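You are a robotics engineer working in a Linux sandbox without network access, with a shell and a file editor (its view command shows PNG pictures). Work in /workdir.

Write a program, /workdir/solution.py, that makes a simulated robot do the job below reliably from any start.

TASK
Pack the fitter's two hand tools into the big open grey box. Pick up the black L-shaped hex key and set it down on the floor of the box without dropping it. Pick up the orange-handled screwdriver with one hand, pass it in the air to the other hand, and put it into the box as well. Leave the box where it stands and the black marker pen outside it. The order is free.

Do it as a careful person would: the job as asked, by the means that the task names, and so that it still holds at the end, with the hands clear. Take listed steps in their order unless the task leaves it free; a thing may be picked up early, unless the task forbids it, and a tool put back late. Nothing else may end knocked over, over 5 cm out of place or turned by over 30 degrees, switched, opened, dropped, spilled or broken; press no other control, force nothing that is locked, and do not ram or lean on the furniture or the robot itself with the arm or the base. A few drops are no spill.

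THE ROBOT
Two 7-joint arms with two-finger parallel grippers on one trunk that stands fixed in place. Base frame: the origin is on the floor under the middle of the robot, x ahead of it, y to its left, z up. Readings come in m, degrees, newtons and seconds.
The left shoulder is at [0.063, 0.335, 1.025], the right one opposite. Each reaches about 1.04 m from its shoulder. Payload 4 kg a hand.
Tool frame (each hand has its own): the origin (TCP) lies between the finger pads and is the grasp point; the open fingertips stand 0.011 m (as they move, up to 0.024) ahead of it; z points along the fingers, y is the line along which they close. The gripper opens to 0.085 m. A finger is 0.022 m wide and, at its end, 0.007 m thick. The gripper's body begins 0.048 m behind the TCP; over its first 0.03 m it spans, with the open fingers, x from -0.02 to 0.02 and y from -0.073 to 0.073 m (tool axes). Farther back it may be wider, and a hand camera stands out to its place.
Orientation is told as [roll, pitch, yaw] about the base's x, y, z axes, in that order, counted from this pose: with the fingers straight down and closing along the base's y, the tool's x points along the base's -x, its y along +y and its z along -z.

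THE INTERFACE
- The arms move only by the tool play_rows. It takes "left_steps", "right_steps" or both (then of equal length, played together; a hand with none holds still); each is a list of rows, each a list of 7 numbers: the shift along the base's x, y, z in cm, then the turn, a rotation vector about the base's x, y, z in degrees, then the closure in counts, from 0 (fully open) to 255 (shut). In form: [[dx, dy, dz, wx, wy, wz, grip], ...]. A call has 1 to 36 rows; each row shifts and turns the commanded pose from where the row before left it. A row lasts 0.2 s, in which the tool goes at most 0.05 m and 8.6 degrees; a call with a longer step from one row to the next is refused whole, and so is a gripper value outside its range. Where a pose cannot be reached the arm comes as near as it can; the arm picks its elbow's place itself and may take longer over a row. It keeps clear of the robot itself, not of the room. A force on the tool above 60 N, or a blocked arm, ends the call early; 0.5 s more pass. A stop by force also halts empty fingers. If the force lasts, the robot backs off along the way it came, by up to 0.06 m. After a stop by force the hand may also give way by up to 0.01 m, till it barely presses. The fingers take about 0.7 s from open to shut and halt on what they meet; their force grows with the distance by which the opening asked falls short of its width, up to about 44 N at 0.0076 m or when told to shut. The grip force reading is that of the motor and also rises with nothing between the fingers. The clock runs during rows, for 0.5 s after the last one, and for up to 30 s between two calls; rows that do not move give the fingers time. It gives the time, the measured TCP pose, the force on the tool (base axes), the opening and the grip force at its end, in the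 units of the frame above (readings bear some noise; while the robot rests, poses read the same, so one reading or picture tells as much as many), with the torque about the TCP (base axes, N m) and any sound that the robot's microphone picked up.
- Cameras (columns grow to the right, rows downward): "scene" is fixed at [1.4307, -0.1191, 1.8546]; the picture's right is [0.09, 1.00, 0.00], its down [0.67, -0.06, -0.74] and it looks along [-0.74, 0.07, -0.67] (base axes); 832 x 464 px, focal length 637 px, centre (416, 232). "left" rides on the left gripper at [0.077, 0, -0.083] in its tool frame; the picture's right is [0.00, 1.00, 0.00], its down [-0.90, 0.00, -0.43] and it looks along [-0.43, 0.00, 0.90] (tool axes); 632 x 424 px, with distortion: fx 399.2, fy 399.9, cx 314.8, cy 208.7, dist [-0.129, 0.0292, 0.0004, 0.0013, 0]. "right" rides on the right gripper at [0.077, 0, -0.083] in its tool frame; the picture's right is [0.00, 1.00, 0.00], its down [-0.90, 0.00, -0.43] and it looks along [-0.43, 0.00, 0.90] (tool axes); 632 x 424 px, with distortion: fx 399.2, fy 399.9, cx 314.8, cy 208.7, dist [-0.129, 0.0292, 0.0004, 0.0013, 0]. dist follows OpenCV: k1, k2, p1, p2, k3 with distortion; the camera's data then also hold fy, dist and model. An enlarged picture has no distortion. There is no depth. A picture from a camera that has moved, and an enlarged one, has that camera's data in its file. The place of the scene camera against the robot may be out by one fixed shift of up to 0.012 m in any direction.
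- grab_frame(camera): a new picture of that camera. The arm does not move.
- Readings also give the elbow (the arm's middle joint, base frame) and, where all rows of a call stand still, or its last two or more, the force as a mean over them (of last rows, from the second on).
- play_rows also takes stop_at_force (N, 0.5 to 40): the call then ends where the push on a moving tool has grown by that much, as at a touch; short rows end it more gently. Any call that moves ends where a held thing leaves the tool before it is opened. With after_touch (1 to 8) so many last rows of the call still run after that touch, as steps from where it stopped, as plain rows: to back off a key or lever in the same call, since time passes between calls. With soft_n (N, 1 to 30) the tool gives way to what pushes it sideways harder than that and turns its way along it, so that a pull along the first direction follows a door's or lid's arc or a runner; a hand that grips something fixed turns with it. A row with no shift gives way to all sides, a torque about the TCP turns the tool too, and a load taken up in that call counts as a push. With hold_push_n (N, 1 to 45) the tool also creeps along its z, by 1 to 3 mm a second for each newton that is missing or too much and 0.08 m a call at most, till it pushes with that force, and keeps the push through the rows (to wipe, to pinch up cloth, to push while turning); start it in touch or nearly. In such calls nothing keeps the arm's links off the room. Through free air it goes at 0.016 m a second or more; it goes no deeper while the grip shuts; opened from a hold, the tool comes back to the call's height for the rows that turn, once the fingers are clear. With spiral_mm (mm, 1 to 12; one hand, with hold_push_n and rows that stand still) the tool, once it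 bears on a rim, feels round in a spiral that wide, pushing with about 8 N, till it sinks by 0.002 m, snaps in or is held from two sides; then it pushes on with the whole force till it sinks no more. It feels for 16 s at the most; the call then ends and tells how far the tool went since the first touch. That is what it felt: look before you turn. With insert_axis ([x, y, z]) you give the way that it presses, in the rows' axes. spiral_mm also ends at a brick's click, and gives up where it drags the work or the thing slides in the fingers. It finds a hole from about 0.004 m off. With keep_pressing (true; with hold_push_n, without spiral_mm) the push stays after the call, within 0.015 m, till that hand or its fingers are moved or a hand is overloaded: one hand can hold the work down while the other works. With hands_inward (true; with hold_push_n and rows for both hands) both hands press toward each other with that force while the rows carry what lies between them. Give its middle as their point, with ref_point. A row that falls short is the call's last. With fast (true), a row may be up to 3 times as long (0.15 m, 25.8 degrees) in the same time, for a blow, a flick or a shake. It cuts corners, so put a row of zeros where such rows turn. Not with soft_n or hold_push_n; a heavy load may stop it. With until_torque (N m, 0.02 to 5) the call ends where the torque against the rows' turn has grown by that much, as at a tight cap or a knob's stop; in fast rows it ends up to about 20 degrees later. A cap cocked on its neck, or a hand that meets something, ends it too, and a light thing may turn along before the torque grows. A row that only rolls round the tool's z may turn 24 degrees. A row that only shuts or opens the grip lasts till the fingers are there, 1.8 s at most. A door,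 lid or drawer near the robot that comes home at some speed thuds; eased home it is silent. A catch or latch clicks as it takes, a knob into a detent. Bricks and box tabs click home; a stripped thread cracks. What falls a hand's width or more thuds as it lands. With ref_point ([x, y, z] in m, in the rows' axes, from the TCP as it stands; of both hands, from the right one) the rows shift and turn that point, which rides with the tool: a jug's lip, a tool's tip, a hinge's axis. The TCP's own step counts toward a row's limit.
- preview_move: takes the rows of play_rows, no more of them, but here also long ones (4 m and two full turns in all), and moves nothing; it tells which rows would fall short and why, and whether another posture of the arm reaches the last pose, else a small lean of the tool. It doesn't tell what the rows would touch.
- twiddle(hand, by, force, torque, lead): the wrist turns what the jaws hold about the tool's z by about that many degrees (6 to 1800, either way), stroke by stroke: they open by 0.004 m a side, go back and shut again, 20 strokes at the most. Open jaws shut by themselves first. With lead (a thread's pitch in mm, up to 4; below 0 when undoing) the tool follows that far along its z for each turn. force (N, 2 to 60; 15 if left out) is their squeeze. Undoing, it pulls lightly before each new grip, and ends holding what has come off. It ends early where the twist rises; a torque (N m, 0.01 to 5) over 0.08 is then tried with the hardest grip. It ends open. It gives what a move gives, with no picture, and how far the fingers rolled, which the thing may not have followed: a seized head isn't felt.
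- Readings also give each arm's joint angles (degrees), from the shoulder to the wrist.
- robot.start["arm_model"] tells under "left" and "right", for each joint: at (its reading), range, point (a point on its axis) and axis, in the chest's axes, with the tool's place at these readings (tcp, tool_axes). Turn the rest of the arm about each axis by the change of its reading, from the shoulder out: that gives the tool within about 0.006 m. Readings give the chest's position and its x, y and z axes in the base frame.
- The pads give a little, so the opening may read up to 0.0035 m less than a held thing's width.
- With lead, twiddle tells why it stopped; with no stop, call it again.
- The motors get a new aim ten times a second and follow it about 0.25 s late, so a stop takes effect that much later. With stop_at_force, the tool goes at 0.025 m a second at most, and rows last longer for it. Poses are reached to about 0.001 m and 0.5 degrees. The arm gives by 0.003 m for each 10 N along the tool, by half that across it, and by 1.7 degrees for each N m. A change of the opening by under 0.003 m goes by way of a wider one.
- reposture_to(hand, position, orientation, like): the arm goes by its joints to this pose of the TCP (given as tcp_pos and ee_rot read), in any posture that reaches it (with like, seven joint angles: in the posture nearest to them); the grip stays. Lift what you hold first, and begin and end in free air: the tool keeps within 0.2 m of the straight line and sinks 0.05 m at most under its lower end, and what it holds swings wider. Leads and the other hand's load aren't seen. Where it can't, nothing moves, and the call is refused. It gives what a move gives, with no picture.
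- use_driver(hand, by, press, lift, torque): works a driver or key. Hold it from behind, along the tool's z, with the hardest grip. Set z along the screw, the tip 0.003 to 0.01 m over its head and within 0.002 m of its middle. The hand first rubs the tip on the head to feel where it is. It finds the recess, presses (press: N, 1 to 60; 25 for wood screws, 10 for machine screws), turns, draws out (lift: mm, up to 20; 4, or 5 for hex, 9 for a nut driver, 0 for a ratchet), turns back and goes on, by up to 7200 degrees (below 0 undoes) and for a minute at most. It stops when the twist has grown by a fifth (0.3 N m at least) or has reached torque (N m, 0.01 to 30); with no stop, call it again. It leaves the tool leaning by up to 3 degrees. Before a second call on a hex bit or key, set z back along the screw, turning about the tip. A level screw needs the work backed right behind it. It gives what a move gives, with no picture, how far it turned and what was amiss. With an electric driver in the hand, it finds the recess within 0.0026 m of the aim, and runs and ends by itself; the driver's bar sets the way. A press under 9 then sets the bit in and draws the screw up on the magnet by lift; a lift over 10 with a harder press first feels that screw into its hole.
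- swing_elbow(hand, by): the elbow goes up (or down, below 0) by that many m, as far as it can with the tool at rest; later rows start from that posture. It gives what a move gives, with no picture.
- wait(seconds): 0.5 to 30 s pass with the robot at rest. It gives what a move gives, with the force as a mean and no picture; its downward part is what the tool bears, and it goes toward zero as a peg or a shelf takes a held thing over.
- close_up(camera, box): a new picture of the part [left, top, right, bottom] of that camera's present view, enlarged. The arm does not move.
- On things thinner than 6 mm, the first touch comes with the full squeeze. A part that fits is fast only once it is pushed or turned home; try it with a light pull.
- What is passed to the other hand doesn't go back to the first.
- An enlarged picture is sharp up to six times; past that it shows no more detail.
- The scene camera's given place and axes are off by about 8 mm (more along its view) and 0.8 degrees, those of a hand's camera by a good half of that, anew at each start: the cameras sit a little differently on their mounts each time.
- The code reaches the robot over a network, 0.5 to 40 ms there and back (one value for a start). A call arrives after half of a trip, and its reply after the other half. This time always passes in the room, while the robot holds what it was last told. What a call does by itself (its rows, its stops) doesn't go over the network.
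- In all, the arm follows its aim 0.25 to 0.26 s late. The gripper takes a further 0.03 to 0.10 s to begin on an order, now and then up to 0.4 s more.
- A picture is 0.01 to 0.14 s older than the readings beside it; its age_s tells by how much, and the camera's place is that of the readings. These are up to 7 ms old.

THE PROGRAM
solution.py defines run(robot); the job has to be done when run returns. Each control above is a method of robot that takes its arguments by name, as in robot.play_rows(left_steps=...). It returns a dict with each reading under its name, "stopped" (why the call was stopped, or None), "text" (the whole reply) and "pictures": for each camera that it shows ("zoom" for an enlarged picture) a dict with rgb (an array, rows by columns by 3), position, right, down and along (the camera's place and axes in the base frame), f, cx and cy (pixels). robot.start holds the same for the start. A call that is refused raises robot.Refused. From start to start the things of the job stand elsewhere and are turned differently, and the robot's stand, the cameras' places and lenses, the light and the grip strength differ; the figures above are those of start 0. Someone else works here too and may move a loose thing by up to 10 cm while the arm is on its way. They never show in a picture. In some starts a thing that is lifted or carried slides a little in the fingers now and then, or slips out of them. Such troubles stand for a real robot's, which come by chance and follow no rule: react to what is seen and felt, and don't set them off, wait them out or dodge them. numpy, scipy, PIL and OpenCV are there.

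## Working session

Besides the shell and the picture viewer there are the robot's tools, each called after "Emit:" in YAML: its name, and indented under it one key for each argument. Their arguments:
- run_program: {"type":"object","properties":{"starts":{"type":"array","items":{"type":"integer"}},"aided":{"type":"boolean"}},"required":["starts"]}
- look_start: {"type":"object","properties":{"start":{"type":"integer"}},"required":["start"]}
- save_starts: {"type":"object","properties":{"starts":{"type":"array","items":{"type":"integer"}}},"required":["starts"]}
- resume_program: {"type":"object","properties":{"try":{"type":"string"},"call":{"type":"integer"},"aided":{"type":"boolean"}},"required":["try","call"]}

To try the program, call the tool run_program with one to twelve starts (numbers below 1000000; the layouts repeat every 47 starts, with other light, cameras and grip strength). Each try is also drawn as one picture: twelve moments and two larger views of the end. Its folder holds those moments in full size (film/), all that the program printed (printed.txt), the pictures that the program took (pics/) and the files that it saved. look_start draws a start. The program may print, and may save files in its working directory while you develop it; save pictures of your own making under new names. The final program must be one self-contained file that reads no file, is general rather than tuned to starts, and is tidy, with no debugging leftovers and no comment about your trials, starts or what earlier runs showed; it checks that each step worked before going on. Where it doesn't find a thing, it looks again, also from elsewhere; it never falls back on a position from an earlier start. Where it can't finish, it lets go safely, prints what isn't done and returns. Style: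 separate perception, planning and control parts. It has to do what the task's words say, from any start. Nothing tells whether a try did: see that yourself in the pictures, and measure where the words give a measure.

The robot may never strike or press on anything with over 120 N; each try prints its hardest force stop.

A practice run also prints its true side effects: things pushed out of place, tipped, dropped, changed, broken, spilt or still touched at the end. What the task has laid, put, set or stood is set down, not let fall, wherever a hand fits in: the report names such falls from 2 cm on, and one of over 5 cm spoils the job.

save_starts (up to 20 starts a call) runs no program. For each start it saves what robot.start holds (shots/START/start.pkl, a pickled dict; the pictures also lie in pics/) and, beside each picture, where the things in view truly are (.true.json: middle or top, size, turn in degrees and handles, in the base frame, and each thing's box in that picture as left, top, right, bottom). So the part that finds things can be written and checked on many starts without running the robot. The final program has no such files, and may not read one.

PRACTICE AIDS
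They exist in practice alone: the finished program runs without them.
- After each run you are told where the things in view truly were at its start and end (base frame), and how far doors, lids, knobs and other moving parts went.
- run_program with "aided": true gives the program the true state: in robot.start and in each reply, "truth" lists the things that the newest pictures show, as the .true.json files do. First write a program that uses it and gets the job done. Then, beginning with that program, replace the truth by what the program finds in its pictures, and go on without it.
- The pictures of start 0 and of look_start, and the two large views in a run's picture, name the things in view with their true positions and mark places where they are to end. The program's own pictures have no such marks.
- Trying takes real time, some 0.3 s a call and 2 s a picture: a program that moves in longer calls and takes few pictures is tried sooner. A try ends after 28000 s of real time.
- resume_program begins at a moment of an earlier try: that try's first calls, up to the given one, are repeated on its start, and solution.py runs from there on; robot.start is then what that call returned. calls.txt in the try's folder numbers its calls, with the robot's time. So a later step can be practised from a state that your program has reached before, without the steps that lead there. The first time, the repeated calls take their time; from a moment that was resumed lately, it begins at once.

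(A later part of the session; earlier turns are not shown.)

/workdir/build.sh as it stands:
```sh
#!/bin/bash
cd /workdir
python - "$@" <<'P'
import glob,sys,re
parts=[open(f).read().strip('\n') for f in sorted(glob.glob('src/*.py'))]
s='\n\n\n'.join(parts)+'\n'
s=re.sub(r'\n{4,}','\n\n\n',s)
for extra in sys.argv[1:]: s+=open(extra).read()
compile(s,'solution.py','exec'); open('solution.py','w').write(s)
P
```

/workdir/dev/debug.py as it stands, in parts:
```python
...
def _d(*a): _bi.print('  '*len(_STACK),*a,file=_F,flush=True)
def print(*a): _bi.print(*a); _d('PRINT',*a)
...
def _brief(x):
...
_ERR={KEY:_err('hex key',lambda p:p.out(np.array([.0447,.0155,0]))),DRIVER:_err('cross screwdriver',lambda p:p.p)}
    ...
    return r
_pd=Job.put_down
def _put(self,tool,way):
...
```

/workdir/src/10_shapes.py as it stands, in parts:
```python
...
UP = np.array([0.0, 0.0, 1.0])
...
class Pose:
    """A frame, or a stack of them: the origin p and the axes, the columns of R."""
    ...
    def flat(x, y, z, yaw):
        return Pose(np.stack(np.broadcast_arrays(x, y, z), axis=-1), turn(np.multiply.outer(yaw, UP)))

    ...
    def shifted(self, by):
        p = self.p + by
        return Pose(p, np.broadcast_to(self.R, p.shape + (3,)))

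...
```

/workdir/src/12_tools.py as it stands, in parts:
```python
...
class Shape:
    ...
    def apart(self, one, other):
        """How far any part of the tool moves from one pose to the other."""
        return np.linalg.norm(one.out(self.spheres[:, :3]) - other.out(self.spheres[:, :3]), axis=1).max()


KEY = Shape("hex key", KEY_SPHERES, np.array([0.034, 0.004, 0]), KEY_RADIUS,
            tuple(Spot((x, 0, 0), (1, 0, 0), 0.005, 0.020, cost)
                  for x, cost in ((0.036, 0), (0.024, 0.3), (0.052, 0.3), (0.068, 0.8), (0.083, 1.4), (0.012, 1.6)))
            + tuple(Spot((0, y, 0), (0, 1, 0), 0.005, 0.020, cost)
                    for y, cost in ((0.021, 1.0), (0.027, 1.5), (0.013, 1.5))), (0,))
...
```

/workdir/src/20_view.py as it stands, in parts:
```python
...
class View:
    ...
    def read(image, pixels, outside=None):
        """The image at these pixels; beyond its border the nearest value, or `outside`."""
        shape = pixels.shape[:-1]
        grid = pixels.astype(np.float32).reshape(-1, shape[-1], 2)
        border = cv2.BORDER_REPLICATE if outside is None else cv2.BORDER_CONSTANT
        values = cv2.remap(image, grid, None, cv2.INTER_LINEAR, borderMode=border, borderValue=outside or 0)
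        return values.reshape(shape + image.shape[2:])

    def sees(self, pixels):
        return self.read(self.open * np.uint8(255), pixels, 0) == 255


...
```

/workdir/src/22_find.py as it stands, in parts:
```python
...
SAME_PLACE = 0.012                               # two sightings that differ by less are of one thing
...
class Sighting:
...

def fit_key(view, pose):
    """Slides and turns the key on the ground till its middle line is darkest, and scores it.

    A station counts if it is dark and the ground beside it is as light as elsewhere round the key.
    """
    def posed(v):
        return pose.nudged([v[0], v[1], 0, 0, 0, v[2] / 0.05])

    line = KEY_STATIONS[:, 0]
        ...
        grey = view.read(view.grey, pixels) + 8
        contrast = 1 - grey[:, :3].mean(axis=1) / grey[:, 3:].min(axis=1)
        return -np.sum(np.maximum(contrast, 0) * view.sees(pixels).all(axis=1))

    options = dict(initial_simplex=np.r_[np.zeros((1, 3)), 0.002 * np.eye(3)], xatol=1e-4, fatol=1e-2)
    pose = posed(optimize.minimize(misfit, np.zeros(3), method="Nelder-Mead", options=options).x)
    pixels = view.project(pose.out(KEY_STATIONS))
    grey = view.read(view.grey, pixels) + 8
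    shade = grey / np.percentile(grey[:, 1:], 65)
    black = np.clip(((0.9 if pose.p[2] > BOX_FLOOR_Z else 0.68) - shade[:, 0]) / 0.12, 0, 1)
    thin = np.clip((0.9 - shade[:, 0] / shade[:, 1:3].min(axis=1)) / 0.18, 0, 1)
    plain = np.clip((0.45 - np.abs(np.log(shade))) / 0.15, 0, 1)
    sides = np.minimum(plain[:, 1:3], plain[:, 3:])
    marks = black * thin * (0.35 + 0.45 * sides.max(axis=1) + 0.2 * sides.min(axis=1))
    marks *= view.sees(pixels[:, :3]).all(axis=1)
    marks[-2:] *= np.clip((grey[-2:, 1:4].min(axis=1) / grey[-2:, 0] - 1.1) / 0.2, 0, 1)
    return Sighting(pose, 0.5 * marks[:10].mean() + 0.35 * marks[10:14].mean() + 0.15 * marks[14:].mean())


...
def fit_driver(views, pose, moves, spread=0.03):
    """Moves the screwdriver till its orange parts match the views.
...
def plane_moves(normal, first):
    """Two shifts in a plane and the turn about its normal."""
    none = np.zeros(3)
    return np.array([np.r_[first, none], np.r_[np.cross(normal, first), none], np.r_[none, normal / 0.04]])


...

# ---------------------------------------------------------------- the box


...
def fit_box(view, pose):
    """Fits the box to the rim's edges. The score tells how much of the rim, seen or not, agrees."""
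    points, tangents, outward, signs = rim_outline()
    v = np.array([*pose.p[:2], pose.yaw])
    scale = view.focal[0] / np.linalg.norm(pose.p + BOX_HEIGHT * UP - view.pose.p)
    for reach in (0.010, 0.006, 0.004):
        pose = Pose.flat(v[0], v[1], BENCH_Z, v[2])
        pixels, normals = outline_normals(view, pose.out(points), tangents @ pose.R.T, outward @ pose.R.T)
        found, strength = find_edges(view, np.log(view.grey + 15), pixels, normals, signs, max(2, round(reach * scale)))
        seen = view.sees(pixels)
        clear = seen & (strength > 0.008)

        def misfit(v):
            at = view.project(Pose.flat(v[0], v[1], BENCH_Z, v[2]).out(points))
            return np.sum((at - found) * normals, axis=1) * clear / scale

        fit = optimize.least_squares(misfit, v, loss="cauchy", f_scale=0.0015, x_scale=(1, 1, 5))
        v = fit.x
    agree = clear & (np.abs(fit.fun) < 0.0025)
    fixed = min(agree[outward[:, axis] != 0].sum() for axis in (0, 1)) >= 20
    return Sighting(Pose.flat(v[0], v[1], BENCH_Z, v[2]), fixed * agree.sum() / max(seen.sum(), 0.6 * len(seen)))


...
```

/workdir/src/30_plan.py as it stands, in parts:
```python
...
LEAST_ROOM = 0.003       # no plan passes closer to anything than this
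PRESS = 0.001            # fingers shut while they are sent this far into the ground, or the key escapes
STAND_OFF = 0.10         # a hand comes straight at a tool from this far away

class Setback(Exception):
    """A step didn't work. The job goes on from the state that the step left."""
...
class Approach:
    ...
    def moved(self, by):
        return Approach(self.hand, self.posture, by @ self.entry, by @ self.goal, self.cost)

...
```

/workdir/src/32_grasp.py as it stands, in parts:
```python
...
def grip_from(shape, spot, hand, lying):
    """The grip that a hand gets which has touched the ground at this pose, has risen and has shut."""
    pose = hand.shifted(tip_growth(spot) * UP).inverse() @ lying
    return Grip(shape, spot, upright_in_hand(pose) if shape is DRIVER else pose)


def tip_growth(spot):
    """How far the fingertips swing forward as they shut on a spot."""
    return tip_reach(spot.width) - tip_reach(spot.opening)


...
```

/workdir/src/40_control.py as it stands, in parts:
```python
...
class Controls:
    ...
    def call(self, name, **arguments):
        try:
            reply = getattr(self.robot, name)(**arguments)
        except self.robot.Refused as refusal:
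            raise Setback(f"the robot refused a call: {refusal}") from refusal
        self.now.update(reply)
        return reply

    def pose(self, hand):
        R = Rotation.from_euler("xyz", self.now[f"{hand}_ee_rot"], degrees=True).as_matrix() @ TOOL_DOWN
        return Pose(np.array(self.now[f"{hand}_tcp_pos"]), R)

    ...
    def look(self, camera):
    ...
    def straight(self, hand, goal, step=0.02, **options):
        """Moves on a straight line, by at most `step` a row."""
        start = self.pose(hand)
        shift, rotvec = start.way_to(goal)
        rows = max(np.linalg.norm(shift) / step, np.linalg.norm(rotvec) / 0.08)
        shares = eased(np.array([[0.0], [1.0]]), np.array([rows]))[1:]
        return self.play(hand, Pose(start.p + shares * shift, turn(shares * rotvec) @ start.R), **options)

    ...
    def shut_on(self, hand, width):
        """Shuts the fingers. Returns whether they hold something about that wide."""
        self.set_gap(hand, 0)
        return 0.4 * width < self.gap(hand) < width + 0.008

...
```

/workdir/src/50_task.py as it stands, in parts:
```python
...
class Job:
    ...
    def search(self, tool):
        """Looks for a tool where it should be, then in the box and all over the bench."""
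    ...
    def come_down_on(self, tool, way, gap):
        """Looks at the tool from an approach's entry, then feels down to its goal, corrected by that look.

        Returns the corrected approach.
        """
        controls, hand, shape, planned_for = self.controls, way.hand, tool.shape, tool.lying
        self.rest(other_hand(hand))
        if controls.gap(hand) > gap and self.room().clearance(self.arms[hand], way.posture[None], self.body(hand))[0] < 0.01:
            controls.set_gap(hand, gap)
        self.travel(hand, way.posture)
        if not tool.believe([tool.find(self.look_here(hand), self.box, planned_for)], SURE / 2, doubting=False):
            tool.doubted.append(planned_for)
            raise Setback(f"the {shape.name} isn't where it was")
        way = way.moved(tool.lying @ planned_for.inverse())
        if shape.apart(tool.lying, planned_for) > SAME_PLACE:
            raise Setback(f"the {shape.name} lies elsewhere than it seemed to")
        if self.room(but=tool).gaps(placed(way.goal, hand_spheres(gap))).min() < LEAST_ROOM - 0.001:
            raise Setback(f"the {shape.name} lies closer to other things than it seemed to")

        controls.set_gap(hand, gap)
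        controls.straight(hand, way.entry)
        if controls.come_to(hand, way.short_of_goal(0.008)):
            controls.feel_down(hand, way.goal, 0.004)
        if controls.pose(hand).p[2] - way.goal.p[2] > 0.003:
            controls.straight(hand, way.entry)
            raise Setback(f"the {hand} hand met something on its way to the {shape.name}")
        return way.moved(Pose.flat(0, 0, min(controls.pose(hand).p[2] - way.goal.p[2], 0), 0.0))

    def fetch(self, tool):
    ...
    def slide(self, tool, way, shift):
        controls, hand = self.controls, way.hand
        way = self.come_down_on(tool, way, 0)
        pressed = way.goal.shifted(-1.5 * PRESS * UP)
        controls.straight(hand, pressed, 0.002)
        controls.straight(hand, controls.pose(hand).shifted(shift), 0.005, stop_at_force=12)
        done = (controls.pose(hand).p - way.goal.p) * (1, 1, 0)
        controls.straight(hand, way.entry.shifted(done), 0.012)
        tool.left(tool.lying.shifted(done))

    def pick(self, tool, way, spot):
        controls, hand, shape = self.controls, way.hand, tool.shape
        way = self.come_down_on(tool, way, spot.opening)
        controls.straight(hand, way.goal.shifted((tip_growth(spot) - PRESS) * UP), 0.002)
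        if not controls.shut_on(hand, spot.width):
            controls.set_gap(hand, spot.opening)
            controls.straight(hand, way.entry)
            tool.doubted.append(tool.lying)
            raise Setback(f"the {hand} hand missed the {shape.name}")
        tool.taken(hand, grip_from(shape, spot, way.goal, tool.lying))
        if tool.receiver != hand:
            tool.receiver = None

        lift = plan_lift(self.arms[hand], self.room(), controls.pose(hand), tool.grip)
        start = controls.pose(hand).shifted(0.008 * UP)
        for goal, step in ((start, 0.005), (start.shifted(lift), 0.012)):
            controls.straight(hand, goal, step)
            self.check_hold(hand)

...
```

Emit:
run_program:
  starts: [14,16,1,3]
  aided: true

```text
start 14: the program ran to its end; ended at 310 s after 92 calls; force stops 0; side effects: none; picture: runs/010_start14/film.png
truly, at the start (base frame, m): hex key middle [0.465, -0.067, 0.802], turned 156.0 degrees; grey tote middle [0.939, 0.25, 0.89], turned 89.0 degrees; cross screwdriver middle [0.572, -0.363, 0.815], turned -131.0 degrees
truly, at the end (base frame, m): hex key middle [0.977, 0.287, 0.806], turned 138.0 degrees; grey tote middle [0.939, 0.25, 0.89], turned 89.0 degrees; cross screwdriver middle [0.999, 0.196, 0.817], turned -72.0 degrees; red tester probe middle [0.722, -0.47, 0.856], slid to 0.0 (shut 0.0, open 0.013)
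truly, parts that move: red tester probe slides from 0 (shut) to 13 (open) mm: 0 at the start, 0 to 0 on the way, 0 at the end; amber charger hood turns from 0 (shut) to 80 (open) degrees: -0 at the start, -0 to -0 on the way, -0 at the end; red charger probe slides from 0 (shut) to 13 (open) mm: 0 at the start, 0 to 0 on the way, 0 at the end; orange charge button slides from 0 (shut) to 3 (open) mm: -0 at the start, -0 to -0 on the way, -0 at the end; green test button slides from 0 (shut) to 3 (open) mm: -0 at the start, -0 to -0 on the way, -0 at the end; black charge dial turns from 0 (shut) to 90 (open) degrees: 0 at the start, 0 to 0 on the way, 0 at the end; tester contact pin slides from 0 (shut) to 4 (open) mm: -0 at the start, -0 to -0 on the way, -0 at the end; charger contact pin slides from 0 (shut) to 4 (open) mm: -0 at the start, -0 to -0 on the way, -0 at the end
Setback: the right hand missed the screwdriver.
Setback: the screwdriver lies elsewhere than it seemed to.
The hex key is packed.
The screwdriver is packed.

start 16: the program ran to its end; ended at 296 s after 100 calls; force stops 0; side effects: none; picture: runs/010_start16/film.png
truly, at the start (base frame, m): hex key middle [0.696, -0.261, 0.802], turned 68.0 degrees; grey tote middle [0.766, 0.085, 0.89], turned 90.0 degrees; cross screwdriver middle [0.498, -0.308, 0.815], turned -83.0 degrees
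truly, at the end (base frame, m): hex key middle [0.805, 0.046, 0.806], turned -89.0 degrees; grey tote middle [0.766, 0.085, 0.89], turned 90.0 degrees; cross screwdriver middle [0.733, 0.073, 0.817], turned -101.0 degrees
truly, parts that move: amber charger hood turns from 0 (shut) to 80 (open) degrees: -0 at the start, -0 to -0 on the way, -0 at the end; red charger probe slides from 0 (shut) to 13 (open) mm: 0 at the start, 0 to 0 on the way, 0 at the end; orange charge button slides from 0 (shut) to 3 (open) mm: -0 at the start, -0 to -0 on the way, -0 at the end; black charge dial turns from 0 (shut) to 90 (open) degrees: 0 at the start, 0 to 0 on the way, 0 at the end; tester contact pin slides from 0 (shut) to 4 (open) mm: -0 at the start, -0 to -0 on the way, -0 at the end; red tester probe slides from 0 (shut) to 13 (open) mm: 0 at the start, 0 to 0 on the way, 0 at the end; charger contact pin slides from 0 (shut) to 4 (open) mm: -0 at the start, -0 to -0 on the way, -0 at the end; green test button slides from 0 (shut) to 3 (open) mm: -0 at the start, -0 to -0 on the way, -0 at the end
The hex key is packed.
The screwdriver is packed.

start 1: the program ran to its end; ended at 239 s after 84 calls; force stops 0; side effects: none; picture: runs/010_start1/film.png
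truly, at the start (base frame, m): hex key middle [0.669, -0.284, 0.802], turned 16.0 degrees; grey tote middle [0.712, 0.133, 0.89], turned -85.0 degrees; cross screwdriver middle [0.498, -0.318, 0.815], turned -102.0 degrees
truly, at the end (base frame, m): hex key middle [0.697, 0.133, 0.806], turned 45.0 degrees; grey tote middle [0.712, 0.133, 0.89], turned -85.0 degrees; cross screwdriver middle [0.651, 0.144, 0.817], turned -101.0 degrees
truly, parts that move: amber charger hood turns from 0 (shut) to 80 (open) degrees: -0 at the start, -0 to -0 on the way, -0 at the end; red charger probe slides from 0 (shut) to 13 (open) mm: 0 at the start, 0 to 0 on the way, 0 at the end; orange charge button slides from 0 (shut) to 3 (open) mm: -0 at the start, -0 to -0 on the way, -0 at the end; black charge dial turns from 0 (shut) to 90 (open) degrees: 0 at the start, 0 to 0 on the way, 0 at the end; tester contact pin slides from 0 (shut) to 4 (open) mm: -0 at the start, -0 to -0 on the way, -0 at the end; red tester probe slides from 0 (shut) to 13 (open) mm: 0 at the start, 0 to 0 on the way, 0 at the end; charger contact pin slides from 0 (shut) to 4 (open) mm: -0 at the start, -0 to -0 on the way, -0 at the end; green test button slides from 0 (shut) to 3 (open) mm: -0 at the start, -0 to -0 on the way, -0 at the end
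Setback: the right hand missed the hex key.
Setback: the hex key lies elsewhere than it seemed to.
The hex key is packed.
The screwdriver is packed.

start 3: the program ran to its end; ended at 261 s after 93 calls; force stops 0; side effects: none; picture: runs/010_start3/film.png
truly, at the start (base frame, m): hex key middle [0.546, -0.19, 0.802], turned 69.0 degrees; grey tote middle [0.734, 0.148, 0.89], turned 174.0 degrees; cross screwdriver middle [0.633, -0.351, 0.815], turned 153.0 degrees
truly, at the end (base frame, m): hex key middle [0.746, 0.139, 0.806], turned -165.0 degrees; grey tote middle [0.734, 0.148, 0.89], turned 174.0 degrees; cross screwdriver middle [0.724, 0.214, 0.817], turned 19.0 degrees
truly, parts that move: amber charger hood turns from 0 (shut) to 80 (open) degrees: -0 at the start, -0 to -0 on the way, -0 at the end; red charger probe slides from 0 (shut) to 13 (open) mm: 0 at the start, 0 to 0 on the way, 0 at the end; orange charge button slides from 0 (shut) to 3 (open) mm: -0 at the start, -0 to -0 on the way, -0 at the end; black charge dial turns from 0 (shut) to 90 (open) degrees: 0 at the start, 0 to 0 on the way, 0 at the end; tester contact pin slides from 0 (shut) to 4 (open) mm: -0 at the start, -0 to -0 on the way, -0 at the end; red tester probe slides from 0 (shut) to 13 (open) mm: 0 at the start, 0 to 0 on the way, 0 at the end; charger contact pin slides from 0 (shut) to 4 (open) mm: -0 at the start, -0 to -0 on the way, -0 at the end; green test button slides from 0 (shut) to 3 (open) mm: -0 at the start, -0 to -0 on the way, -0 at the end
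Setback: the left hand missed the hex key.
Setback: the hex key isn't where it was.
The hex key is packed.
The screwdriver is packed.
```

```bash
cd /workdir; for s in 14 1 3; do echo "== $s"; grep -B9 -A7 "missed" runs/010_start$s/dbg.txt | cut -c1-170; done; echo == 16; grep -A22 "> slide" runs/010_start16/dbg.txt | cut -c1-170
```

```text
== 14
   SEEN screwdriver [0.85] S([ 0.5709 -0.3635  0.8155] yaw -131.1 z1 sc 0.41) err mm [-1.1 -0.5  0.5] true yaw -131.0 tilt 0
   #44 t148.9 play r n1 f p[ 0.5839 -0.3517  0.922 ] gap 0.0442 F[-0.5, -0.2, 0.3] q[  14   37   28   82  -18   66 -113] 
   #45 t150.0 play r n3 f p[ 0.5809 -0.3516  0.9217] gap 0.0442 F[0.7, 0.3, 0.0] q[  14   36   28   82  -18   66 -114] 
   #46 t154.2 play r n7 f5 p[ 0.581  -0.3515  0.8317] gap 0.0442 F[-0.1, 0.2, -0.2] q[  13   43   26   88  -22   54 -111] 
   #47 t156.9 play r n14 f3 p[ 0.5815 -0.3511  0.8218] gap 0.0442 F[0.5, 0.2, 0.6] q[  13   44   26   89  -22   52 -111] stopped in row 11 (right hand): TOUCH;
   #48 t158.1 play r n3 f p[ 0.5809 -0.3525  0.822 ] gap 0.0442 F[-0.6, 0.0, -0.3] q[  12   44   26   89  -22   52 -111] 
   #49 t159.5 play r n1 f p[ 0.5809 -0.3524  0.8234] gap 0.034 F[0.2, 0.3, 3.1] q[  13   44   26   90  -22   52 -111] 
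   #50 t160.5 play r n1 f p[ 0.5807 -0.3524  0.8222] gap 0.0442 F[0.2, -0.6, -0.4] q[  13   44   26   90  -22   52 -111] 
   #51 t162.4 play r n7 f p[ 0.5828 -0.3513  0.9227] gap 0.0442 F[0.6, 0.0, -0.8] q[  14   36   29   82  -18   66 -114] 
 PRINT Setback: the right hand missed the screwdriver.
 > plan_picks screwdriver
 < plan_picks A(left c11.08 [ 0.5526 -0.3701  0.8306] lean 32 q[  59   55    0   51   14   44 -116]) (0.017, 0, 0) A(right c4.20 [ 0.5814 -0.3514  0.822 ] lean 0 q[  -3  
 > pick screwdriver
   #52 t168.0 play r n4 f p[ 0.5805 -0.3517  0.9212] gap 0.0442 F[0.8, 0.4, 0.4] q[  14   37   29   82  -18   66 -114] 
   #53 t169.3 swin r n0 f p[ 0.5806 -0.3515  0.9215] gap 0.0442 F[0.5, 0.6, -0.5] q[   6   35   15   82  -10   65 -121] 
   #54 t170.4 play r n1 f p[ 0.5805 -0.3514  0.9217] gap 0.0854 F[-0.2, -0.6, 0.0] q[   6   35   15   82  -10   64 -121] 
   #55 grab_frame {'camera': 'right'}
== 1
   SEEN hex key [0.94] S([ 0.7145 -0.2868  0.8025] yaw -163.4 z-1 sc 0.50) err mm [-1.7 -0.7  0.5] true yaw 16.0 tilt 0
   #23 t71.3 play r n1 f p[ 0.6405 -0.3101  0.9196] gap 0.02 F[-0.8, 0.2, 0.4] q[  9  30  17  98 -30  34  42] 
   #24 t72.5 play r n3 f p[ 0.6384 -0.3093  0.9169] gap 0.02 F[-1.2, -0.3, -0.5] q[  9  30  17  98 -30  34  43] 
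   #25 t76.6 play r n7 f5 p[ 0.6745 -0.2991  0.8338] gap 0.02 F[0.0, -0.6, -0.3] q[  7  41  12  96 -38  25  49] 
   #26 t79.3 play r n12 f3 p[ 0.6771 -0.2979  0.8265] gap 0.02 F[-0.5, -0.2, 0.1] q[  6  42  11  95 -38  24  50] stopped in row 11 (right hand): TOUCH;
   #27 t80.4 play r n3 f p[ 0.6782 -0.2979  0.8266] gap 0.02 F[-0.5, -0.6, 2.0] q[  7  42  12  95 -37  25  49] 
   #28 t81.5 play r n1 f p[ 0.678  -0.2978  0.8264] gap 0.0002 F[-0.6, 0.6, 2.7] q[  7  42  12  95 -37  25  48] 
   #29 t82.5 play r n1 f p[ 0.6784 -0.2993  0.8265] gap 0.0195 F[0.5, -2.1, 2.1] q[  7  42  12  95 -37  25  48] 
   #30 t84.4 play r n7 f p[ 0.638  -0.3077  0.9175] gap 0.0201 F[0.2, -0.8, 0.0] q[ 10  30  17  98 -31  34  44] 
 PRINT Setback: the right hand missed the hex key.
 > plan_picks hex key
 < plan_picks - A(right c0.72 [ 0.678  -0.2977  0.8268] lean 24 q[ -2  30   0  97 -15  31  30]) (0.036, 0, 0) 0.6s 
 > pick hex key
   #31 t86.7 play r n4 f p[ 0.6393 -0.3094  0.9179] gap 0.0201 F[0.0, 0.3, -0.1] q[ 10  30  18  98 -31  34  43] 
   #32 t88.0 play r n1 f p[ 0.6392 -0.3094  0.9179] gap 0.0854 F[0.2, -1.5, -0.8] q[ 10  30  18  98 -31  34  43] 
   #33 grab_frame {'camera': 'right'}
   SEEN hex key [1.0] S([ 0.649  -0.2799  0.8025] yaw 173.8 z-1 sc 0.42) err mm [-0.8 -0.7  0.5] true yaw -6.0 tilt 0
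== 3
   SEEN hex key [1.0] S([ 0.5749 -0.1546  0.8025] yaw -110.6 z-1 sc 0.57) err mm [-1.3 -1.   0.5] true yaw 69.0 tilt 0
   #25 t77.5 play l n1 f p[ 0.5702 -0.1682  0.9227] gap 0.0196 F[-0.6, 0.0, 0.5] q[  45   64   30   26  -38   91 -102] 
   #26 t78.6 play l n3 f p[ 0.5695 -0.1691  0.9238] gap 0.0196 F[0.2, 0.0, -0.1] q[  45   64   30   26  -38   91 -103] 
   #27 t82.8 play l n7 f5 p[ 0.5622 -0.1867  0.8342] gap 0.0196 F[-0.2, 0.2, 0.1] q[  48   67   28   35  -38   80 -100] 
   #28 t85.7 play l n13 f3 p[ 0.5626 -0.188   0.8258] gap 0.0196 F[0.1, 1.3, 0.2] q[  48   68   28   34  -38   79 -100] stopped in row 12 (left hand): TOUCH; 
   #29 t86.8 play l n3 f p[ 0.5625 -0.1887  0.8257] gap 0.0196 F[-1.5, 0.3, 1.6] q[  48   68   28   34  -38   79 -100] 
   #30 t87.9 play l n1 f p[ 0.5622 -0.1886  0.8255] gap 0.0 F[0.3, 0.1, 2.7] q[  48   68   28   34  -38   79 -100] 
   #31 t88.8 play l n1 f p[ 0.5632 -0.1881  0.8259] gap 0.0196 F[1.3, -0.4, 3.5] q[  48   68   28   34  -38   79 -100] 
   #32 t90.7 play l n7 f p[ 0.5688 -0.1686  0.9224] gap 0.0201 F[0.4, 0.3, 0.0] q[  45   63   28   26  -37   90 -103] 
 PRINT Setback: the left hand missed the hex key.
 > plan_picks hex key
 < plan_picks A(left c0.30 [ 0.5622 -0.1884  0.8262] lean 12 q[  39   63    0   25  -11   88 -109]) (0.036, 0, 0) A(right c0.74 [ 0.563  -0.1863  0.8268] lean 24 q[  28  
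 > pick hex key
   #33 t93.8 play l n4 f p[ 0.5693 -0.1694  0.9242] gap 0.0201 F[0.4, -0.6, -0.3] q[  45   64   28   25  -36   91 -104] 
   #34 t95.1 play l n1 f p[ 0.5693 -0.1694  0.924 ] gap 0.0856 F[-0.1, 0.3, 0.0] q[  45   64   28   25  -36   91 -104] 
   #35 grab_frame {'camera': 'left'}
   cal left 5 [-0.0009  0.0002 -0.      0.0014  0.0033  0.002 ]
== 16
 > slide hex key
   #20 t67.0 play r n10 f p[ 0.6459 -0.2869  0.9182] gap 0.0852 F[0.6, -0.2, 1.0] q[ 25  31  19 100  13  25 -41] 
   #21 grab_frame {'camera': 'right'}
   SEEN hex key [0.85] S([ 0.7275 -0.2239  0.8025] yaw -111.7 z-1 sc 0.41) err mm [0.5 1.3 0.5] true yaw 68.0 tilt 0
   #22 t69.1 play r n1 f p[ 0.6458 -0.2869  0.9187] gap 0.0 F[0.2, -0.1, 0.3] q[ 25  31  19 100  13  25 -41] 
   #23 t70.3 play r n3 f p[ 0.6459 -0.2897  0.9179] gap 0.0 F[-0.5, 1.4, 0.0] q[ 25  31  19 101  13  25 -41] 
   #24 t74.5 play r n7 f5 p[ 0.6902 -0.3043  0.8396] gap 0.0 F[0.4, -0.1, -0.5] q[ 21  42  18  97  11  16 -40] 
   #25 t77.4 play r n13 f3 p[ 0.6912 -0.3055  0.8307] gap 0.0 F[-0.6, -0.2, -0.7] q[ 20  43  17  96  11  16 -40] stopped in row 12 (right hand): TOUCH;
   #26 t78.8 play r n4 f p[ 0.6923 -0.3077  0.8307] gap 0.0 F[-0.2, -0.4, 1.5] q[ 19  43  16  96  11  15 -40] 
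   #27 t83.5 play r n21 f12 p[ 0.6073 -0.277   0.8298] gap 0.0 F[0.0, 0.2, 0.0] q[ 32  38  25 112  10   8 -45] 
   #28 t86.2 play r n11 f p[ 0.56   -0.2601  0.9174] gap 0.0 F[0.3, -0.2, 0.0] q[ 44  24  33 115  13  20 -47] 
 > search hex key
   #29 t88.9 play r n9 f p[ 0.5921 -0.2254  1.1118] gap 0.0 F[-0.1, -0.1, -0.5] q[ 27  14  16  84   2  57 -13] 
   #30 t90.4 play r n1 f p[ 0.5923 -0.2253  1.112 ] gap 0.0852 F[-0.8, 0.5, 0.0] q[ 27  14  16  84   2  57 -13] 
   #31 grab_frame {'camera': 'right'}
   SEEN hex key [0.92] S([ 0.7289 -0.2243  0.8025] yaw -111.2 z-1 sc 0.33) err mm [0.3 2.6 0.5] true yaw 69.0 tilt 0
   SEEN hex key [0.92] S([ 0.7289 -0.2243  0.8025] yaw -111.2 z-1 sc 0.48) err mm [0.3 2.6 0.5] true yaw 69.0 tilt 0
 > plan_picks hex key
 < plan_picks - - 0.6s 
 > slide hex key
   #32 t97.2 play r n13 f p[ 0.4196 -0.499   1.1193] gap 0.0852 F[-0.5, 0.5, -0.4] q[-6 11 25 81 -5 88 31] 
   #33 t104.5 play l n32 f p[ 0.6202 -0.28    0.9015] gap 0.0854 F[0.3, -0.5, 0.1] q[ 71  61  37  58  -7  30 -37] 
   #34 t106.5 swin l n0 f p[ 0.6203 -0.2799  0.9015] gap 0.0854 F[-1.2, -0.4, 0.3] q[ 64  58  18  57  22  31 -55] 
   #35 grab_frame {'camera': 'left'}
   cal left 4 [ 0.0015 -0.0002 -0.0025  0.0001  0.0037 -0.0027]
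   SEEN hex key [0.94] S([ 0.7271 -0.227   0.8025] yaw -110.9 z-1 sc 0.51) err mm [-1.4 -0.2  0.5] true yaw 69.0 tilt 0
   #36 t109.2 play l n1 f p[ 0.6202 -0.2799  0.9014] gap 0.0002 F[-0.8, 0.2, -0.8] q[ 64  58  18  57  22  31 -55] 
   #37 t110.3 play l n3 f p[ 0.6205 -0.2844  0.9006] gap 0.0002 F[0.1, 0.3, 1.1] q[ 64  59  18  56  22  32 -55] 
   #38 t114.5 play l n7 f5 p[ 0.6825 -0.3055  0.8348] gap 0.0002 F[-0.2, 0.1, 0.6] q[ 57  72  15  36  20  36 -50] 
   #39 t117.7 play l n11 f3 p[ 0.6873 -0.3099  0.8296] gap 0.0002 F[0.6, 0.9, 1.8] q[ 57  74  14  33  19  38 -49] stopped in row 11 (left hand): TOUCH; 
   #40 t119.0 play l n4 f p[ 0.6863 -0.3074  0.8295] gap 0.0002 F[-1.5, 0.8, 6.1] q[ 57  74  15  35  19  36 -49] 
   #41 t123.8 play l n21 f12 p[ 0.6022 -0.2765  0.8297] gap 0.0002 F[1.1, 1.4, 5.3] q[ 68  63  24  63  22  22 -61] 
   #42 t126.5 play l n11 f p[ 0.534  -0.2522  0.8977] gap 0.0002 F[0.3, -0.1, 0.7] q[ 76  51  28  77  23  23 -64] 
 > search hex key
   #43 t133.3 play l n30 f p[0.4179 0.5006 1.1195] gap 0.0002 F[-0.7, 0.0, -0.1] q[-1 12 32 81 -6 89 32] 
   #44 t136.7 play r n13 f p[ 0.5928 -0.2257  1.1113] gap 0.0852 F[-0.8, -0.7, -0.3] q[ 24  14  13  84   2  57 -13] 
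   #45 grab_frame {'camera': 'right'}
   SEEN hex key [1.0] S([ 0.6421 -0.1918  0.8025] yaw -113.7 z-1 sc 0.57) err mm [-0.   2.5  0.5] true yaw 66.0 tilt 0
   SEEN hex key [1.0] S([ 0.6421 -0.1918  0.8025] yaw -113.7 z-1 sc 0.57) err mm [-0.   2.5  0.5] true yaw 66.0 tilt 0
 > plan_picks hex key
 < plan_picks A(left c6.56 [ 0.609  -0.1773  0.8252] lean 44 q[  54   40    0   96   80   21 -102]) (0, 0.027, 0) A(right c1.00 [ 0.6276 -0.2248  0.8262] lean 12 q[  17  
 > pick hex key
```

```bash
cd /workdir; python - <<'P'
def rep(a,b):
    global s
    assert s.count(a)==1,(s.count(a),a); s=s.replace(a,b)
s=open('src/22_find.py').read()
rep('''def fit_key(view, pose):''','''def fit_key(view, pose, if_hidden=0.0):''')
rep('''    shade = grey / np.percentile(grey[:, 1:], 65)
''','''    seen = view.sees(pixels)
    shade = grey / np.percentile(grey[:, 1:][seen[:, 1:] | ~seen[:, 1:].any()], 65)
''')
rep('''    plain = np.clip((0.45 - np.abs(np.log(shade))) / 0.15, 0, 1)
''','''    plain = np.where(seen, np.clip((0.45 - np.abs(np.log(shade))) / 0.15, 0, 1), 0.7)
''')
rep('''    marks *= view.sees(pixels[:, :3]).all(axis=1)
''','')
rep('''/ 0.2, 0, 1)
    return Sighting(pose, 0.5''','''/ 0.2, 0, 1)
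    marks[~seen[:, :3].all(axis=1)] = if_hidden
    return Sighting(pose, 0.5''')
rep('''# ---------------------------------------------------------------- the box
''','''def still_there(view, shape, pose):
    """A tool's exact pose if it shows, as far as the fingers let it, about where it was; else None."""
    fit = fit_key(view, pose, 0.5) if shape is KEY else fit_driver([view], pose, plane_moves(UP, pose.R[:, 0]))
    return fit.pose if fit.score > 0.55 and shape.apart(fit.pose, pose) < SAME_PLACE else None


# ---------------------------------------------------------------- the box
''')
open('src/22_find.py','w').write(s)

s=open('src/30_plan.py').read()
rep("PRESS = 0.001            # fingers shut while they are sent this far into the ground, or the key escapes\n","")
open('src/30_plan.py','w').write(s)

s=open('src/40_control.py').read()
s+='''
    def bear_down(self, hand, force):
        """From a touch, goes on a millimetre at a time till the tool pushes down that hard."""
        rows = [[0, 0, sink, 0, 0, 0, self.closure[hand]] for sink in (-0.1, 0, 0, 0, 0)]
        for _ in range(5):
            self.call("play_rows", **{f"{hand}_steps": rows})
            if self.now[f"{hand}_wrist_force"][2] > force:
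                break
'''
open('src/40_control.py','w').write(s)

s=open('src/50_task.py').read()
rep('''        if controls.pose(hand).p[2] - way.goal.p[2] > 0.003:
            controls.straight(hand, way.entry)
            raise Setback(f"the {hand} hand met something on its way to the {shape.name}")
        return way.moved(Pose.flat(0, 0, min(controls.pose(hand).p[2] - way.goal.p[2], 0), 0.0))
''','''        if controls.pose(hand).p[2] - way.goal.p[2] > 0.003:
            controls.straight(hand, way.entry)
            raise Setback(f"the {hand} hand met something on its way to the {shape.name}")
        return way
''')
rep('''        pressed = way.goal.shifted(-1.5 * PRESS * UP)
        controls.straight(hand, pressed, 0.002)
''','''        controls.bear_down(hand, 6)
''')
rep('''        controls.straight(hand, way.goal.shifted((tip_growth(spot) - PRESS) * UP), 0.002)
        if not controls.shut_on(hand, spot.width):
''','''        if shape is KEY:
            controls.bear_down(hand, 1.5)  # the thin key escapes from under fingertips that don't touch the ground
        touching = controls.pose(hand)
        lying = still_there(controls.look(hand), shape, tool.lying)
        if lying is None and tool.failures < 3:
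            controls.straight(hand, way.entry)
            raise Setback(f"the {shape.name} isn't between the fingers")
        if not controls.shut_on(hand, spot.width):
''')
rep("grip_from(shape, spot, way.goal, tool.lying))","grip_from(shape, spot, way.goal.shifted((touching.p[2] - way.goal.p[2]) * UP), tool.lying))") if False else None
rep('''        touching = controls.pose(hand)
        lying = still_there(controls.look(hand), shape, tool.lying)
        if lying is None and tool.failures < 3:
''','''        if not still_there(controls.look(hand), shape, tool.lying) and tool.failures < 3:
''')
open('src/50_task.py','w').write(s)
s=open('src/22_find.py').read()
rep('''    """A tool's exact pose if it shows, as far as the fingers let it, about where it was; else None."""''','''    """Whether a tool shows, as far as the fingers let it, where it was."""''')
rep("return fit.pose if fit.score > 0.55 and shape.apart(fit.pose, pose) < SAME_PLACE else None","return fit.score > 0.55 and shape.apart(fit.pose, pose) < SAME_PLACE")
open('src/22_find.py','w').write(s)
s=open('dev/debug.py').read()
rep("_pd=Job.put_down",'''_st=still_there
def still_there(view,shape,pose):
    fit = fit_key(view, pose, 0.5) if shape is KEY else fit_driver([view], pose, plane_moves(UP, pose.R[:, 0]))
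    _d('STILL',_brief(fit),'apart %.1f'%(1000*shape.apart(fit.pose,pose)),_ERR[shape](fit)); return _st(view,shape,pose)
_pd=Job.put_down''')
open('dev/debug.py','w').write(s)
P
./build.sh dev/debug.py
cat > dev/sum.py <<'P'
"one compact line per event of interest in runs"
import sys,glob,re,pickle,numpy as np
for d in [d for a in sys.argv[1:] for d in sorted(glob.glob('/workdir/runs/'+a))]:
    t=open(d+'/dbg.txt').read().split('\n'); o=[]
    for i,l in enumerate(t):
        l=l.strip()
        if l.startswith('PRINT') and 'is packed' not in l: o.append('!'+l[6:90].replace('Setback: the ',''))
        elif l.startswith('STILL'): m=re.search(r'sc ([\d.]+)\) apart ([\d.]+)',l); o.append('still %s/%s'%m.groups())
        elif l.startswith('HELD'): m=re.search(r'sc ([\d.]+)\) apart ([\d.]+) tilt (\S+)',l); o.append('held '+('/'.join(m.groups()) if m else 'none'))
        elif l.startswith('way'): m=re.search(r'A\((\w)\w+ c([\d.]+).*lean (\d+)',l); o.append('put %s c%s l%s'%m.groups())
        elif l.startswith('> pick') or l.startswith('> slide') or l.startswith('> set_aside') or l.startswith('> search'): o.append(l[2:].replace('hex key','K').replace('screwdriver','S'))
        elif l.startswith('< plan_picks'): o.append('['+' '.join('%s%s/l%s/%s'%m for m in re.findall(r'A\((\w)\w+ c([\d.]+).*?lean (\d+).*?\) \((.*?)\)',l)).replace(', 0','').replace(' ','|')+']')
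        elif l.startswith('REFUSED') or 'heard' in l or 'Traceback' in l: o.append('!!'+l[-100:])
        elif l.startswith('#') and 'stopped' in l and 'TOUCH' not in l: o.append('!!'+l[:5]+l[l.index('stopped'):][:120])
        elif l.startswith('cal') and l.endswith('None'): o.append('nocal')
    print(d.split('/')[-1]+':','; '.join(o))
P
python dev/sum.py '010_*'
```

```text
010_start1: [r0.72/l24/0.036]; pick K; !right hand missed the hex key.; [r0.72/l24/0.036]; pick K; !hex key lies elsewhere than it seemed to.; [l1.25/l24/0.052|r0.72/l24/0.036]; pick K; put r c0.21 l24; [l2.56/l16/-0.016|r1.19/l0/-0.016]; pick S; held 0.73/14.1/-4.1; put l c0.61 l0
010_start14: [l4.11/l24/0.036|r8.00/l0/0.036]; pick K; put l c3.60 l36; [l11.08/l32/0.017|r4.20/l0/-0.016]; pick S; !right hand missed the screwdriver.; [l11.08/l32/0.017|r4.20/l0/-0.016]; pick S; !screwdriver lies elsewhere than it seemed to.; [r4.20/l0/-0.016]; pick S; held 0.80/13.7/-3.9; put l c4.07 l37
010_start16: []; slide K; search K; []; slide K; search K; [l6.56/l44/0.027|r1.00/l12/0.036]; pick K; put r c0.88 l23; [l3.19/l12/-0.016|r0.98/l0/-0.016]; pick S; held 0.80/13.5/-3.7; put l c0.84 l10
010_start3: [l0.30/l12/0.036|r0.74/l24/0.036]; pick K; !left hand missed the hex key.; [l0.30/l12/0.036|r0.74/l24/0.036]; pick K; !hex key isn't where it was.; search K; [l0.75/l24/0.036|r0.91/l24/0.036]; pick K; put l c0.19 l24; [l4.28/l35/-0.016|r1.43/l12/-0.016]; pick S; held 0.81/10.0/-2.7; put l c0.56 l0
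```

Emit:
run_program:
  starts: [2,4,5,6,7,8,9,10]
  aided: true

```text
start 2: the program ran to its end; ended at 238 s after 76 calls; force stops 0; side effects: none; picture: runs/011_start2/film.png
truly, at the start (base frame, m): hex key middle [0.548, -0.167, 0.802], turned 75.0 degrees; grey tote middle [0.832, 0.169, 0.89], turned -12.0 degrees; cross screwdriver middle [0.632, -0.368, 0.815], turned -53.0 degrees
truly, at the end (base frame, m): hex key middle [0.817, 0.162, 0.806], turned 165.0 degrees; grey tote middle [0.832, 0.169, 0.89], turned -12.0 degrees; cross screwdriver middle [0.832, 0.226, 0.817], turned -11.0 degrees
truly, parts that move: amber charger hood turns from 0 (shut) to 80 (open) degrees: -0 at the start, -0 to -0 on the way, -0 at the end; red tester probe slides from 0 (shut) to 13 (open) mm: 0 at the start, 0 to 0 on the way, 0 at the end; orange charge button slides from 0 (shut) to 3 (open) mm: -0 at the start, -0 to -0 on the way, -0 at the end; red charger probe slides from 0 (shut) to 13 (open) mm: 0 at the start, 0 to 0 on the way, 0 at the end; black charge dial turns from 0 (shut) to 90 (open) degrees: 0 at the start, 0 to 0 on the way, 0 at the end; green test button slides from 0 (shut) to 3 (open) mm: -0 at the start, -0 to -0 on the way, -0 at the end; tester contact pin slides from 0 (shut) to 4 (open) mm: -0 at the start, -0 to -0 on the way, -0 at the end; charger contact pin slides from 0 (shut) to 4 (open) mm: -0 at the start, -0 to -0 on the way, -0 at the end
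The hex key is packed.
The screwdriver is packed.

start 4: the program ran to its end; ended at 324 s after 122 calls; force stops 0; side effects: none; picture: runs/011_start4/film.png
truly, at the start (base frame, m): hex key middle [0.628, -0.421, 0.802], turned 86.0 degrees; grey tote middle [0.619, 0.091, 0.89], turned 70.0 degrees; cross screwdriver middle [0.563, -0.411, 0.815], turned 86.0 degrees
truly, at the end (base frame, m): hex key middle [0.63, 0.083, 0.806], turned -180.0 degrees; grey tote middle [0.619, 0.091, 0.89], turned 70.0 degrees; cross screwdriver middle [0.658, 0.172, 0.816], turned 11.0 degrees; red tester probe middle [0.772, -0.57, 0.856], slid to 0.0 (shut 0.0, open 0.013)
truly, parts that move: red tester probe slides from 0 (shut) to 13 (open) mm: 0 at the start, 0 to 0 on the way, 0 at the end; amber charger hood turns from 0 (shut) to 80 (open) degrees: -0 at the start, -0 to -0 on the way, -0 at the end; red charger probe slides from 0 (shut) to 13 (open) mm: 0 at the start, 0 to 0 on the way, 0 at the end; orange charge button slides from 0 (shut) to 3 (open) mm: -0 at the start, -0 to -0 on the way, -0 at the end; black charge dial turns from 0 (shut) to 90 (open) degrees: 0 at the start, 0 to 0 on the way, 0 at the end; green test button slides from 0 (shut) to 3 (open) mm: -0 at the start, -0 to -0 on the way, -0 at the end; tester contact pin slides from 0 (shut) to 4 (open) mm: -0 at the start, -0 to -0 on the way, -0 at the end; charger contact pin slides from 0 (shut) to 4 (open) mm: -0 at the start, -0 to -0 on the way, -0 at the end
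Setback: the hex key slipped out of the right hand.
A look was left out: the right arm didn't get where it was sent.
Setback: the hex key isn't between the fingers.
Setback: the hex key lies elsewhere than it seemed to.
The hex key is packed.
The screwdriver is packed.

start 5: the program ran to its end; ended at 216 s after 75 calls; force stops 0; side effects: none; picture: runs/011_start5/film.png
truly, at the start (base frame, m): hex key middle [0.635, -0.203, 0.802], turned -27.0 degrees; grey tote middle [0.8, 0.27, 0.89], turned 0.0 degrees; cross screwdriver middle [0.602, -0.002, 0.815], turned 72.0 degrees
truly, at the end (base frame, m): hex key middle [0.791, 0.279, 0.806], turned 0.0 degrees; grey tote middle [0.8, 0.27, 0.89], turned 0.0 degrees; cross screwdriver middle [0.759, 0.296, 0.816], turned 11.0 degrees
truly, parts that move: amber charger hood turns from 0 (shut) to 80 (open) degrees: -0 at the start, -0 to -0 on the way, -0 at the end; orange charge button slides from 0 (shut) to 3 (open) mm: -0 at the start, -0 to -0 on the way, -0 at the end; red charger probe slides from 0 (shut) to 13 (open) mm: 0 at the start, 0 to 0 on the way, 0 at the end; black charge dial turns from 0 (shut) to 90 (open) degrees: 0 at the start, 0 to 0 on the way, 0 at the end; tester contact pin slides from 0 (shut) to 4 (open) mm: -0 at the start, -0 to -0 on the way, -0 at the end; red tester probe slides from 0 (shut) to 13 (open) mm: 0 at the start, 0 to 0 on the way, 0 at the end; green test button slides from 0 (shut) to 3 (open) mm: -0 at the start, -0 to -0 on the way, -0 at the end; charger contact pin slides from 0 (shut) to 4 (open) mm: -0 at the start, -0 to -0 on the way, -0 at the end
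The hex key is packed.
The screwdriver is packed.

start 6: the program ran to its end; ended at 189 s after 70 calls; force stops 0; side effects: none; picture: runs/011_start6/film.png
truly, at the start (base frame, m): hex key middle [0.636, -0.289, 0.802], turned 123.0 degrees; grey tote middle [0.687, 0.174, 0.89], turned -73.0 degrees; cross screwdriver middle [0.516, -0.236, 0.815], turned -94.0 degrees
truly, at the end (base frame, m): hex key middle [0.71, 0.151, 0.806], turned -120.0 degrees; grey tote middle [0.687, 0.174, 0.89], turned -73.0 degrees; cross screwdriver middle [0.643, 0.177, 0.817], turned -100.0 degrees
truly, parts that move: amber charger hood turns from 0 (shut) to 80 (open) degrees: -0 at the start, -0 to -0 on the way, -0 at the end; red charger probe slides from 0 (shut) to 13 (open) mm: 0 at the start, 0 to 0 on the way, 0 at the end; orange charge button slides from 0 (shut) to 3 (open) mm: -0 at the start, -0 to -0 on the way, -0 at the end; black charge dial turns from 0 (shut) to 90 (open) degrees: 0 at the start, 0 to 0 on the way, 0 at the end; tester contact pin slides from 0 (shut) to 4 (open) mm: -0 at the start, -0 to -0 on the way, -0 at the end; red tester probe slides from 0 (shut) to 13 (open) mm: 0 at the start, 0 to 0 on the way, 0 at the end; green test button slides from 0 (shut) to 3 (open) mm: -0 at the start, -0 to -0 on the way, -0 at the end; charger contact pin slides from 0 (shut) to 4 (open) mm: -0 at the start, -0 to -0 on the way, -0 at the end
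The hex key is packed.
The screwdriver is packed.

start 7: the program ran to its end; ended at 286 s after 104 calls; force stops 0; side effects: none; picture: runs/011_start7/film.png
truly, at the start (base frame, m): hex key middle [0.668, -0.075, 0.802], turned -151.0 degrees; grey tote middle [0.61, 0.153, 0.89], turned 7.0 degrees; cross screwdriver middle [0.474, -0.188, 0.815], turned -103.0 degrees
truly, at the end (base frame, m): hex key middle [0.668, -0.075, 0.802], turned -151.0 degrees; grey tote middle [0.61, 0.153, 0.89], turned 7.0 degrees; cross screwdriver middle [0.579, 0.136, 0.817], turned -146.0 degrees
truly, parts that move: red tester probe slides from 0 (shut) to 13 (open) mm: 0 at the start, 0 to 0 on the way, 0 at the end; orange charge button slides from 0 (shut) to 3 (open) mm: -0 at the start, -0 to -0 on the way, -0 at the end; amber charger hood turns from 0 (shut) to 80 (open) degrees: -0 at the start, -0 to -0 on the way, -0 at the end; red charger probe slides from 0 (shut) to 13 (open) mm: 0 at the start, 0 to 0 on the way, 0 at the end; tester contact pin slides from 0 (shut) to 4 (open) mm: -0 at the start, -0 to -0 on the way, -0 at the end; black charge dial turns from 0 (shut) to 90 (open) degrees: 0 at the start, 0 to 0 on the way, 0 at the end; green test button slides from 0 (shut) to 3 (open) mm: -0 at the start, -0 to -0 on the way, -0 at the end; charger contact pin slides from 0 (shut) to 4 (open) mm: -0 at the start, -0 to -0 on the way, -0 at the end
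Setback: no clear way for the left arm.
Setback: no clear way for the left arm.
Setback: no clear way for the left arm.
Setback: no clear way for the left arm.
Setback: no clear way for the left arm.
Setback: no clear way for the left arm.
Setback: no clear way for the left arm.
Setback: no clear way for the left arm.
Setback: no clear way for the left arm.
Setback: no clear way for the left arm.
Setback: no clear way for the left arm.
Setback: no clear way for the left arm.
Not done: the hex key isn't packed.
The screwdriver is packed.

start 8: the program ran to its end; ended at 270 s after 88 calls; force stops 0; side effects: none; picture: runs/011_start8/film.png
truly, at the start (base frame, m): hex key middle [0.691, -0.079, 0.802], turned 24.0 degrees; grey tote middle [0.901, 0.159, 0.89], turned 168.0 degrees; cross screwdriver middle [0.593, -0.235, 0.815], turned 92.0 degrees
truly, at the end (base frame, m): hex key middle [0.939, 0.164, 0.806], turned -31.0 degrees; grey tote middle [0.901, 0.159, 0.89], turned 168.0 degrees; cross screwdriver middle [0.924, 0.092, 0.816], turned -17.0 degrees
truly, parts that move: orange charge button slides from 0 (shut) to 3 (open) mm: -0 at the start, -0 to -0 on the way, -0 at the end; red charger probe slides from 0 (shut) to 13 (open) mm: 0 at the start, 0 to 0 on the way, 0 at the end; amber charger hood turns from 0 (shut) to 80 (open) degrees: -0 at the start, -0 to -0 on the way, -0 at the end; red tester probe slides from 0 (shut) to 13 (open) mm: 0 at the start, 0 to 0 on the way, 0 at the end; black charge dial turns from 0 (shut) to 90 (open) degrees: 0 at the start, 0 to 0 on the way, 0 at the end; green test button slides from 0 (shut) to 3 (open) mm: -0 at the start, -0 to -0 on the way, -0 at the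 end; tester contact pin slides from 0 (shut) to 4 (open) mm: -0 at the start, -0 to -0 on the way, -0 at the end; charger contact pin slides from 0 (shut) to 4 (open) mm: -0 at the start, -0 to -0 on the way, -0 at the end
Setback: the hex key isn't between the fingers.
Setback: the hex key lies elsewhere than it seemed to.
The hex key is packed.
The screwdriver is packed.

start 9: the program ran to its end; ended at 309 s after 120 calls; force stops 0; side effects: none; picture: runs/011_start9/film.png
truly, at the start (base frame, m): hex key middle [0.665, -0.319, 0.802], turned 123.0 degrees; grey tote middle [0.768, 0.113, 0.89], turned -152.0 degrees; cross screwdriver middle [0.563, -0.333, 0.815], turned 97.0 degrees
truly, at the end (base frame, m): hex key middle [0.73, 0.1, 0.806], turned -60.0 degrees; grey tote middle [0.768, 0.113, 0.89], turned -152.0 degrees; cross screwdriver middle [0.847, 0.118, 0.816], turned -18.0 degrees; red tester probe middle [0.772, -0.57, 0.856], slid to 0.0 (shut 0.0, open 0.013)
truly, parts that move: amber charger hood turns from 0 (shut) to 80 (open) degrees: -0 at the start, -0 to -0 on the way, -0 at the end; red charger probe slides from 0 (shut) to 13 (open) mm: 0 at the start, 0 to 0 on the way, 0 at the end; orange charge button slides from 0 (shut) to 3 (open) mm: -0 at the start, -0 to -0 on the way, -0 at the end; black charge dial turns from 0 (shut) to 90 (open) degrees: 0 at the start, 0 to 0 on the way, 0 at the end; tester contact pin slides from 0 (shut) to 4 (open) mm: -0 at the start, -0 to -0 on the way, -0 at the end; red tester probe slides from 0 (shut) to 13 (open) mm: 0 at the start, 0 to 0 on the way, 0 at the end; charger contact pin slides from 0 (shut) to 4 (open) mm: -0 at the start,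 -0 to -0 on the way, -0 at the end; green test button slides from 0 (shut) to 3 (open) mm: -0 at the start, -0 to -0 on the way, -0 at the end
Setback: the hex key isn't between the fingers.
Setback: the hex key isn't between the fingers.
Setback: the hex key isn't between the fingers.
The hex key is packed.
The screwdriver is packed.

start 10: the program ran to its end; ended at 239 s after 76 calls; force stops 0; side effects: none; picture: runs/011_start10/film.png
truly, at the start (base frame, m): hex key middle [0.52, -0.138, 0.802], turned -3.0 degrees; grey tote middle [0.785, 0.13, 0.89], turned 74.0 degrees; cross screwdriver middle [0.491, -0.406, 0.815], turned -45.0 degrees
truly, at the end (base frame, m): hex key middle [0.79, 0.149, 0.806], turned -60.0 degrees; grey tote middle [0.785, 0.13, 0.89], turned 74.0 degrees; cross screwdriver middle [0.83, 0.178, 0.817], turned -55.0 degrees; red tester probe middle [0.722, -0.57, 0.856], slid to 0.0 (shut 0.0, open 0.013); orange charge button middle [0.72, -0.348, 0.845], slid to -0.0 (shut 0.0, open 0.003)
truly, parts that move: red tester probe slides from 0 (shut) to 13 (open) mm: 0 at the start, 0 to 0 on the way, 0 at the end; orange charge button slides from 0 (shut) to 3 (open) mm: -0 at the start, -0 to -0 on the way, -0 at the end; amber charger hood turns from 0 (shut) to 80 (open) degrees: -0 at the start, -0 to -0 on the way, -0 at the end; red charger probe slides from 0 (shut) to 13 (open) mm: 0 at the start, 0 to 0 on the way, 0 at the end; black charge dial turns from 0 (shut) to 90 (open) degrees: 0 at the start, 0 to 0 on the way, 0 at the end; green test button slides from 0 (shut) to 3 (open) mm: -0 at the start, -0 to -0 on the way, -0 at the end; tester contact pin slides from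 0 (shut) to 4 (open) mm: -0 at the start, -0 to -0 on the way, -0 at the end; charger contact pin slides from 0 (shut) to 4 (open) mm: -0 at the start, -0 to -0 on the way, -0 at the end
The hex key is packed.
The screwdriver is packed.
```

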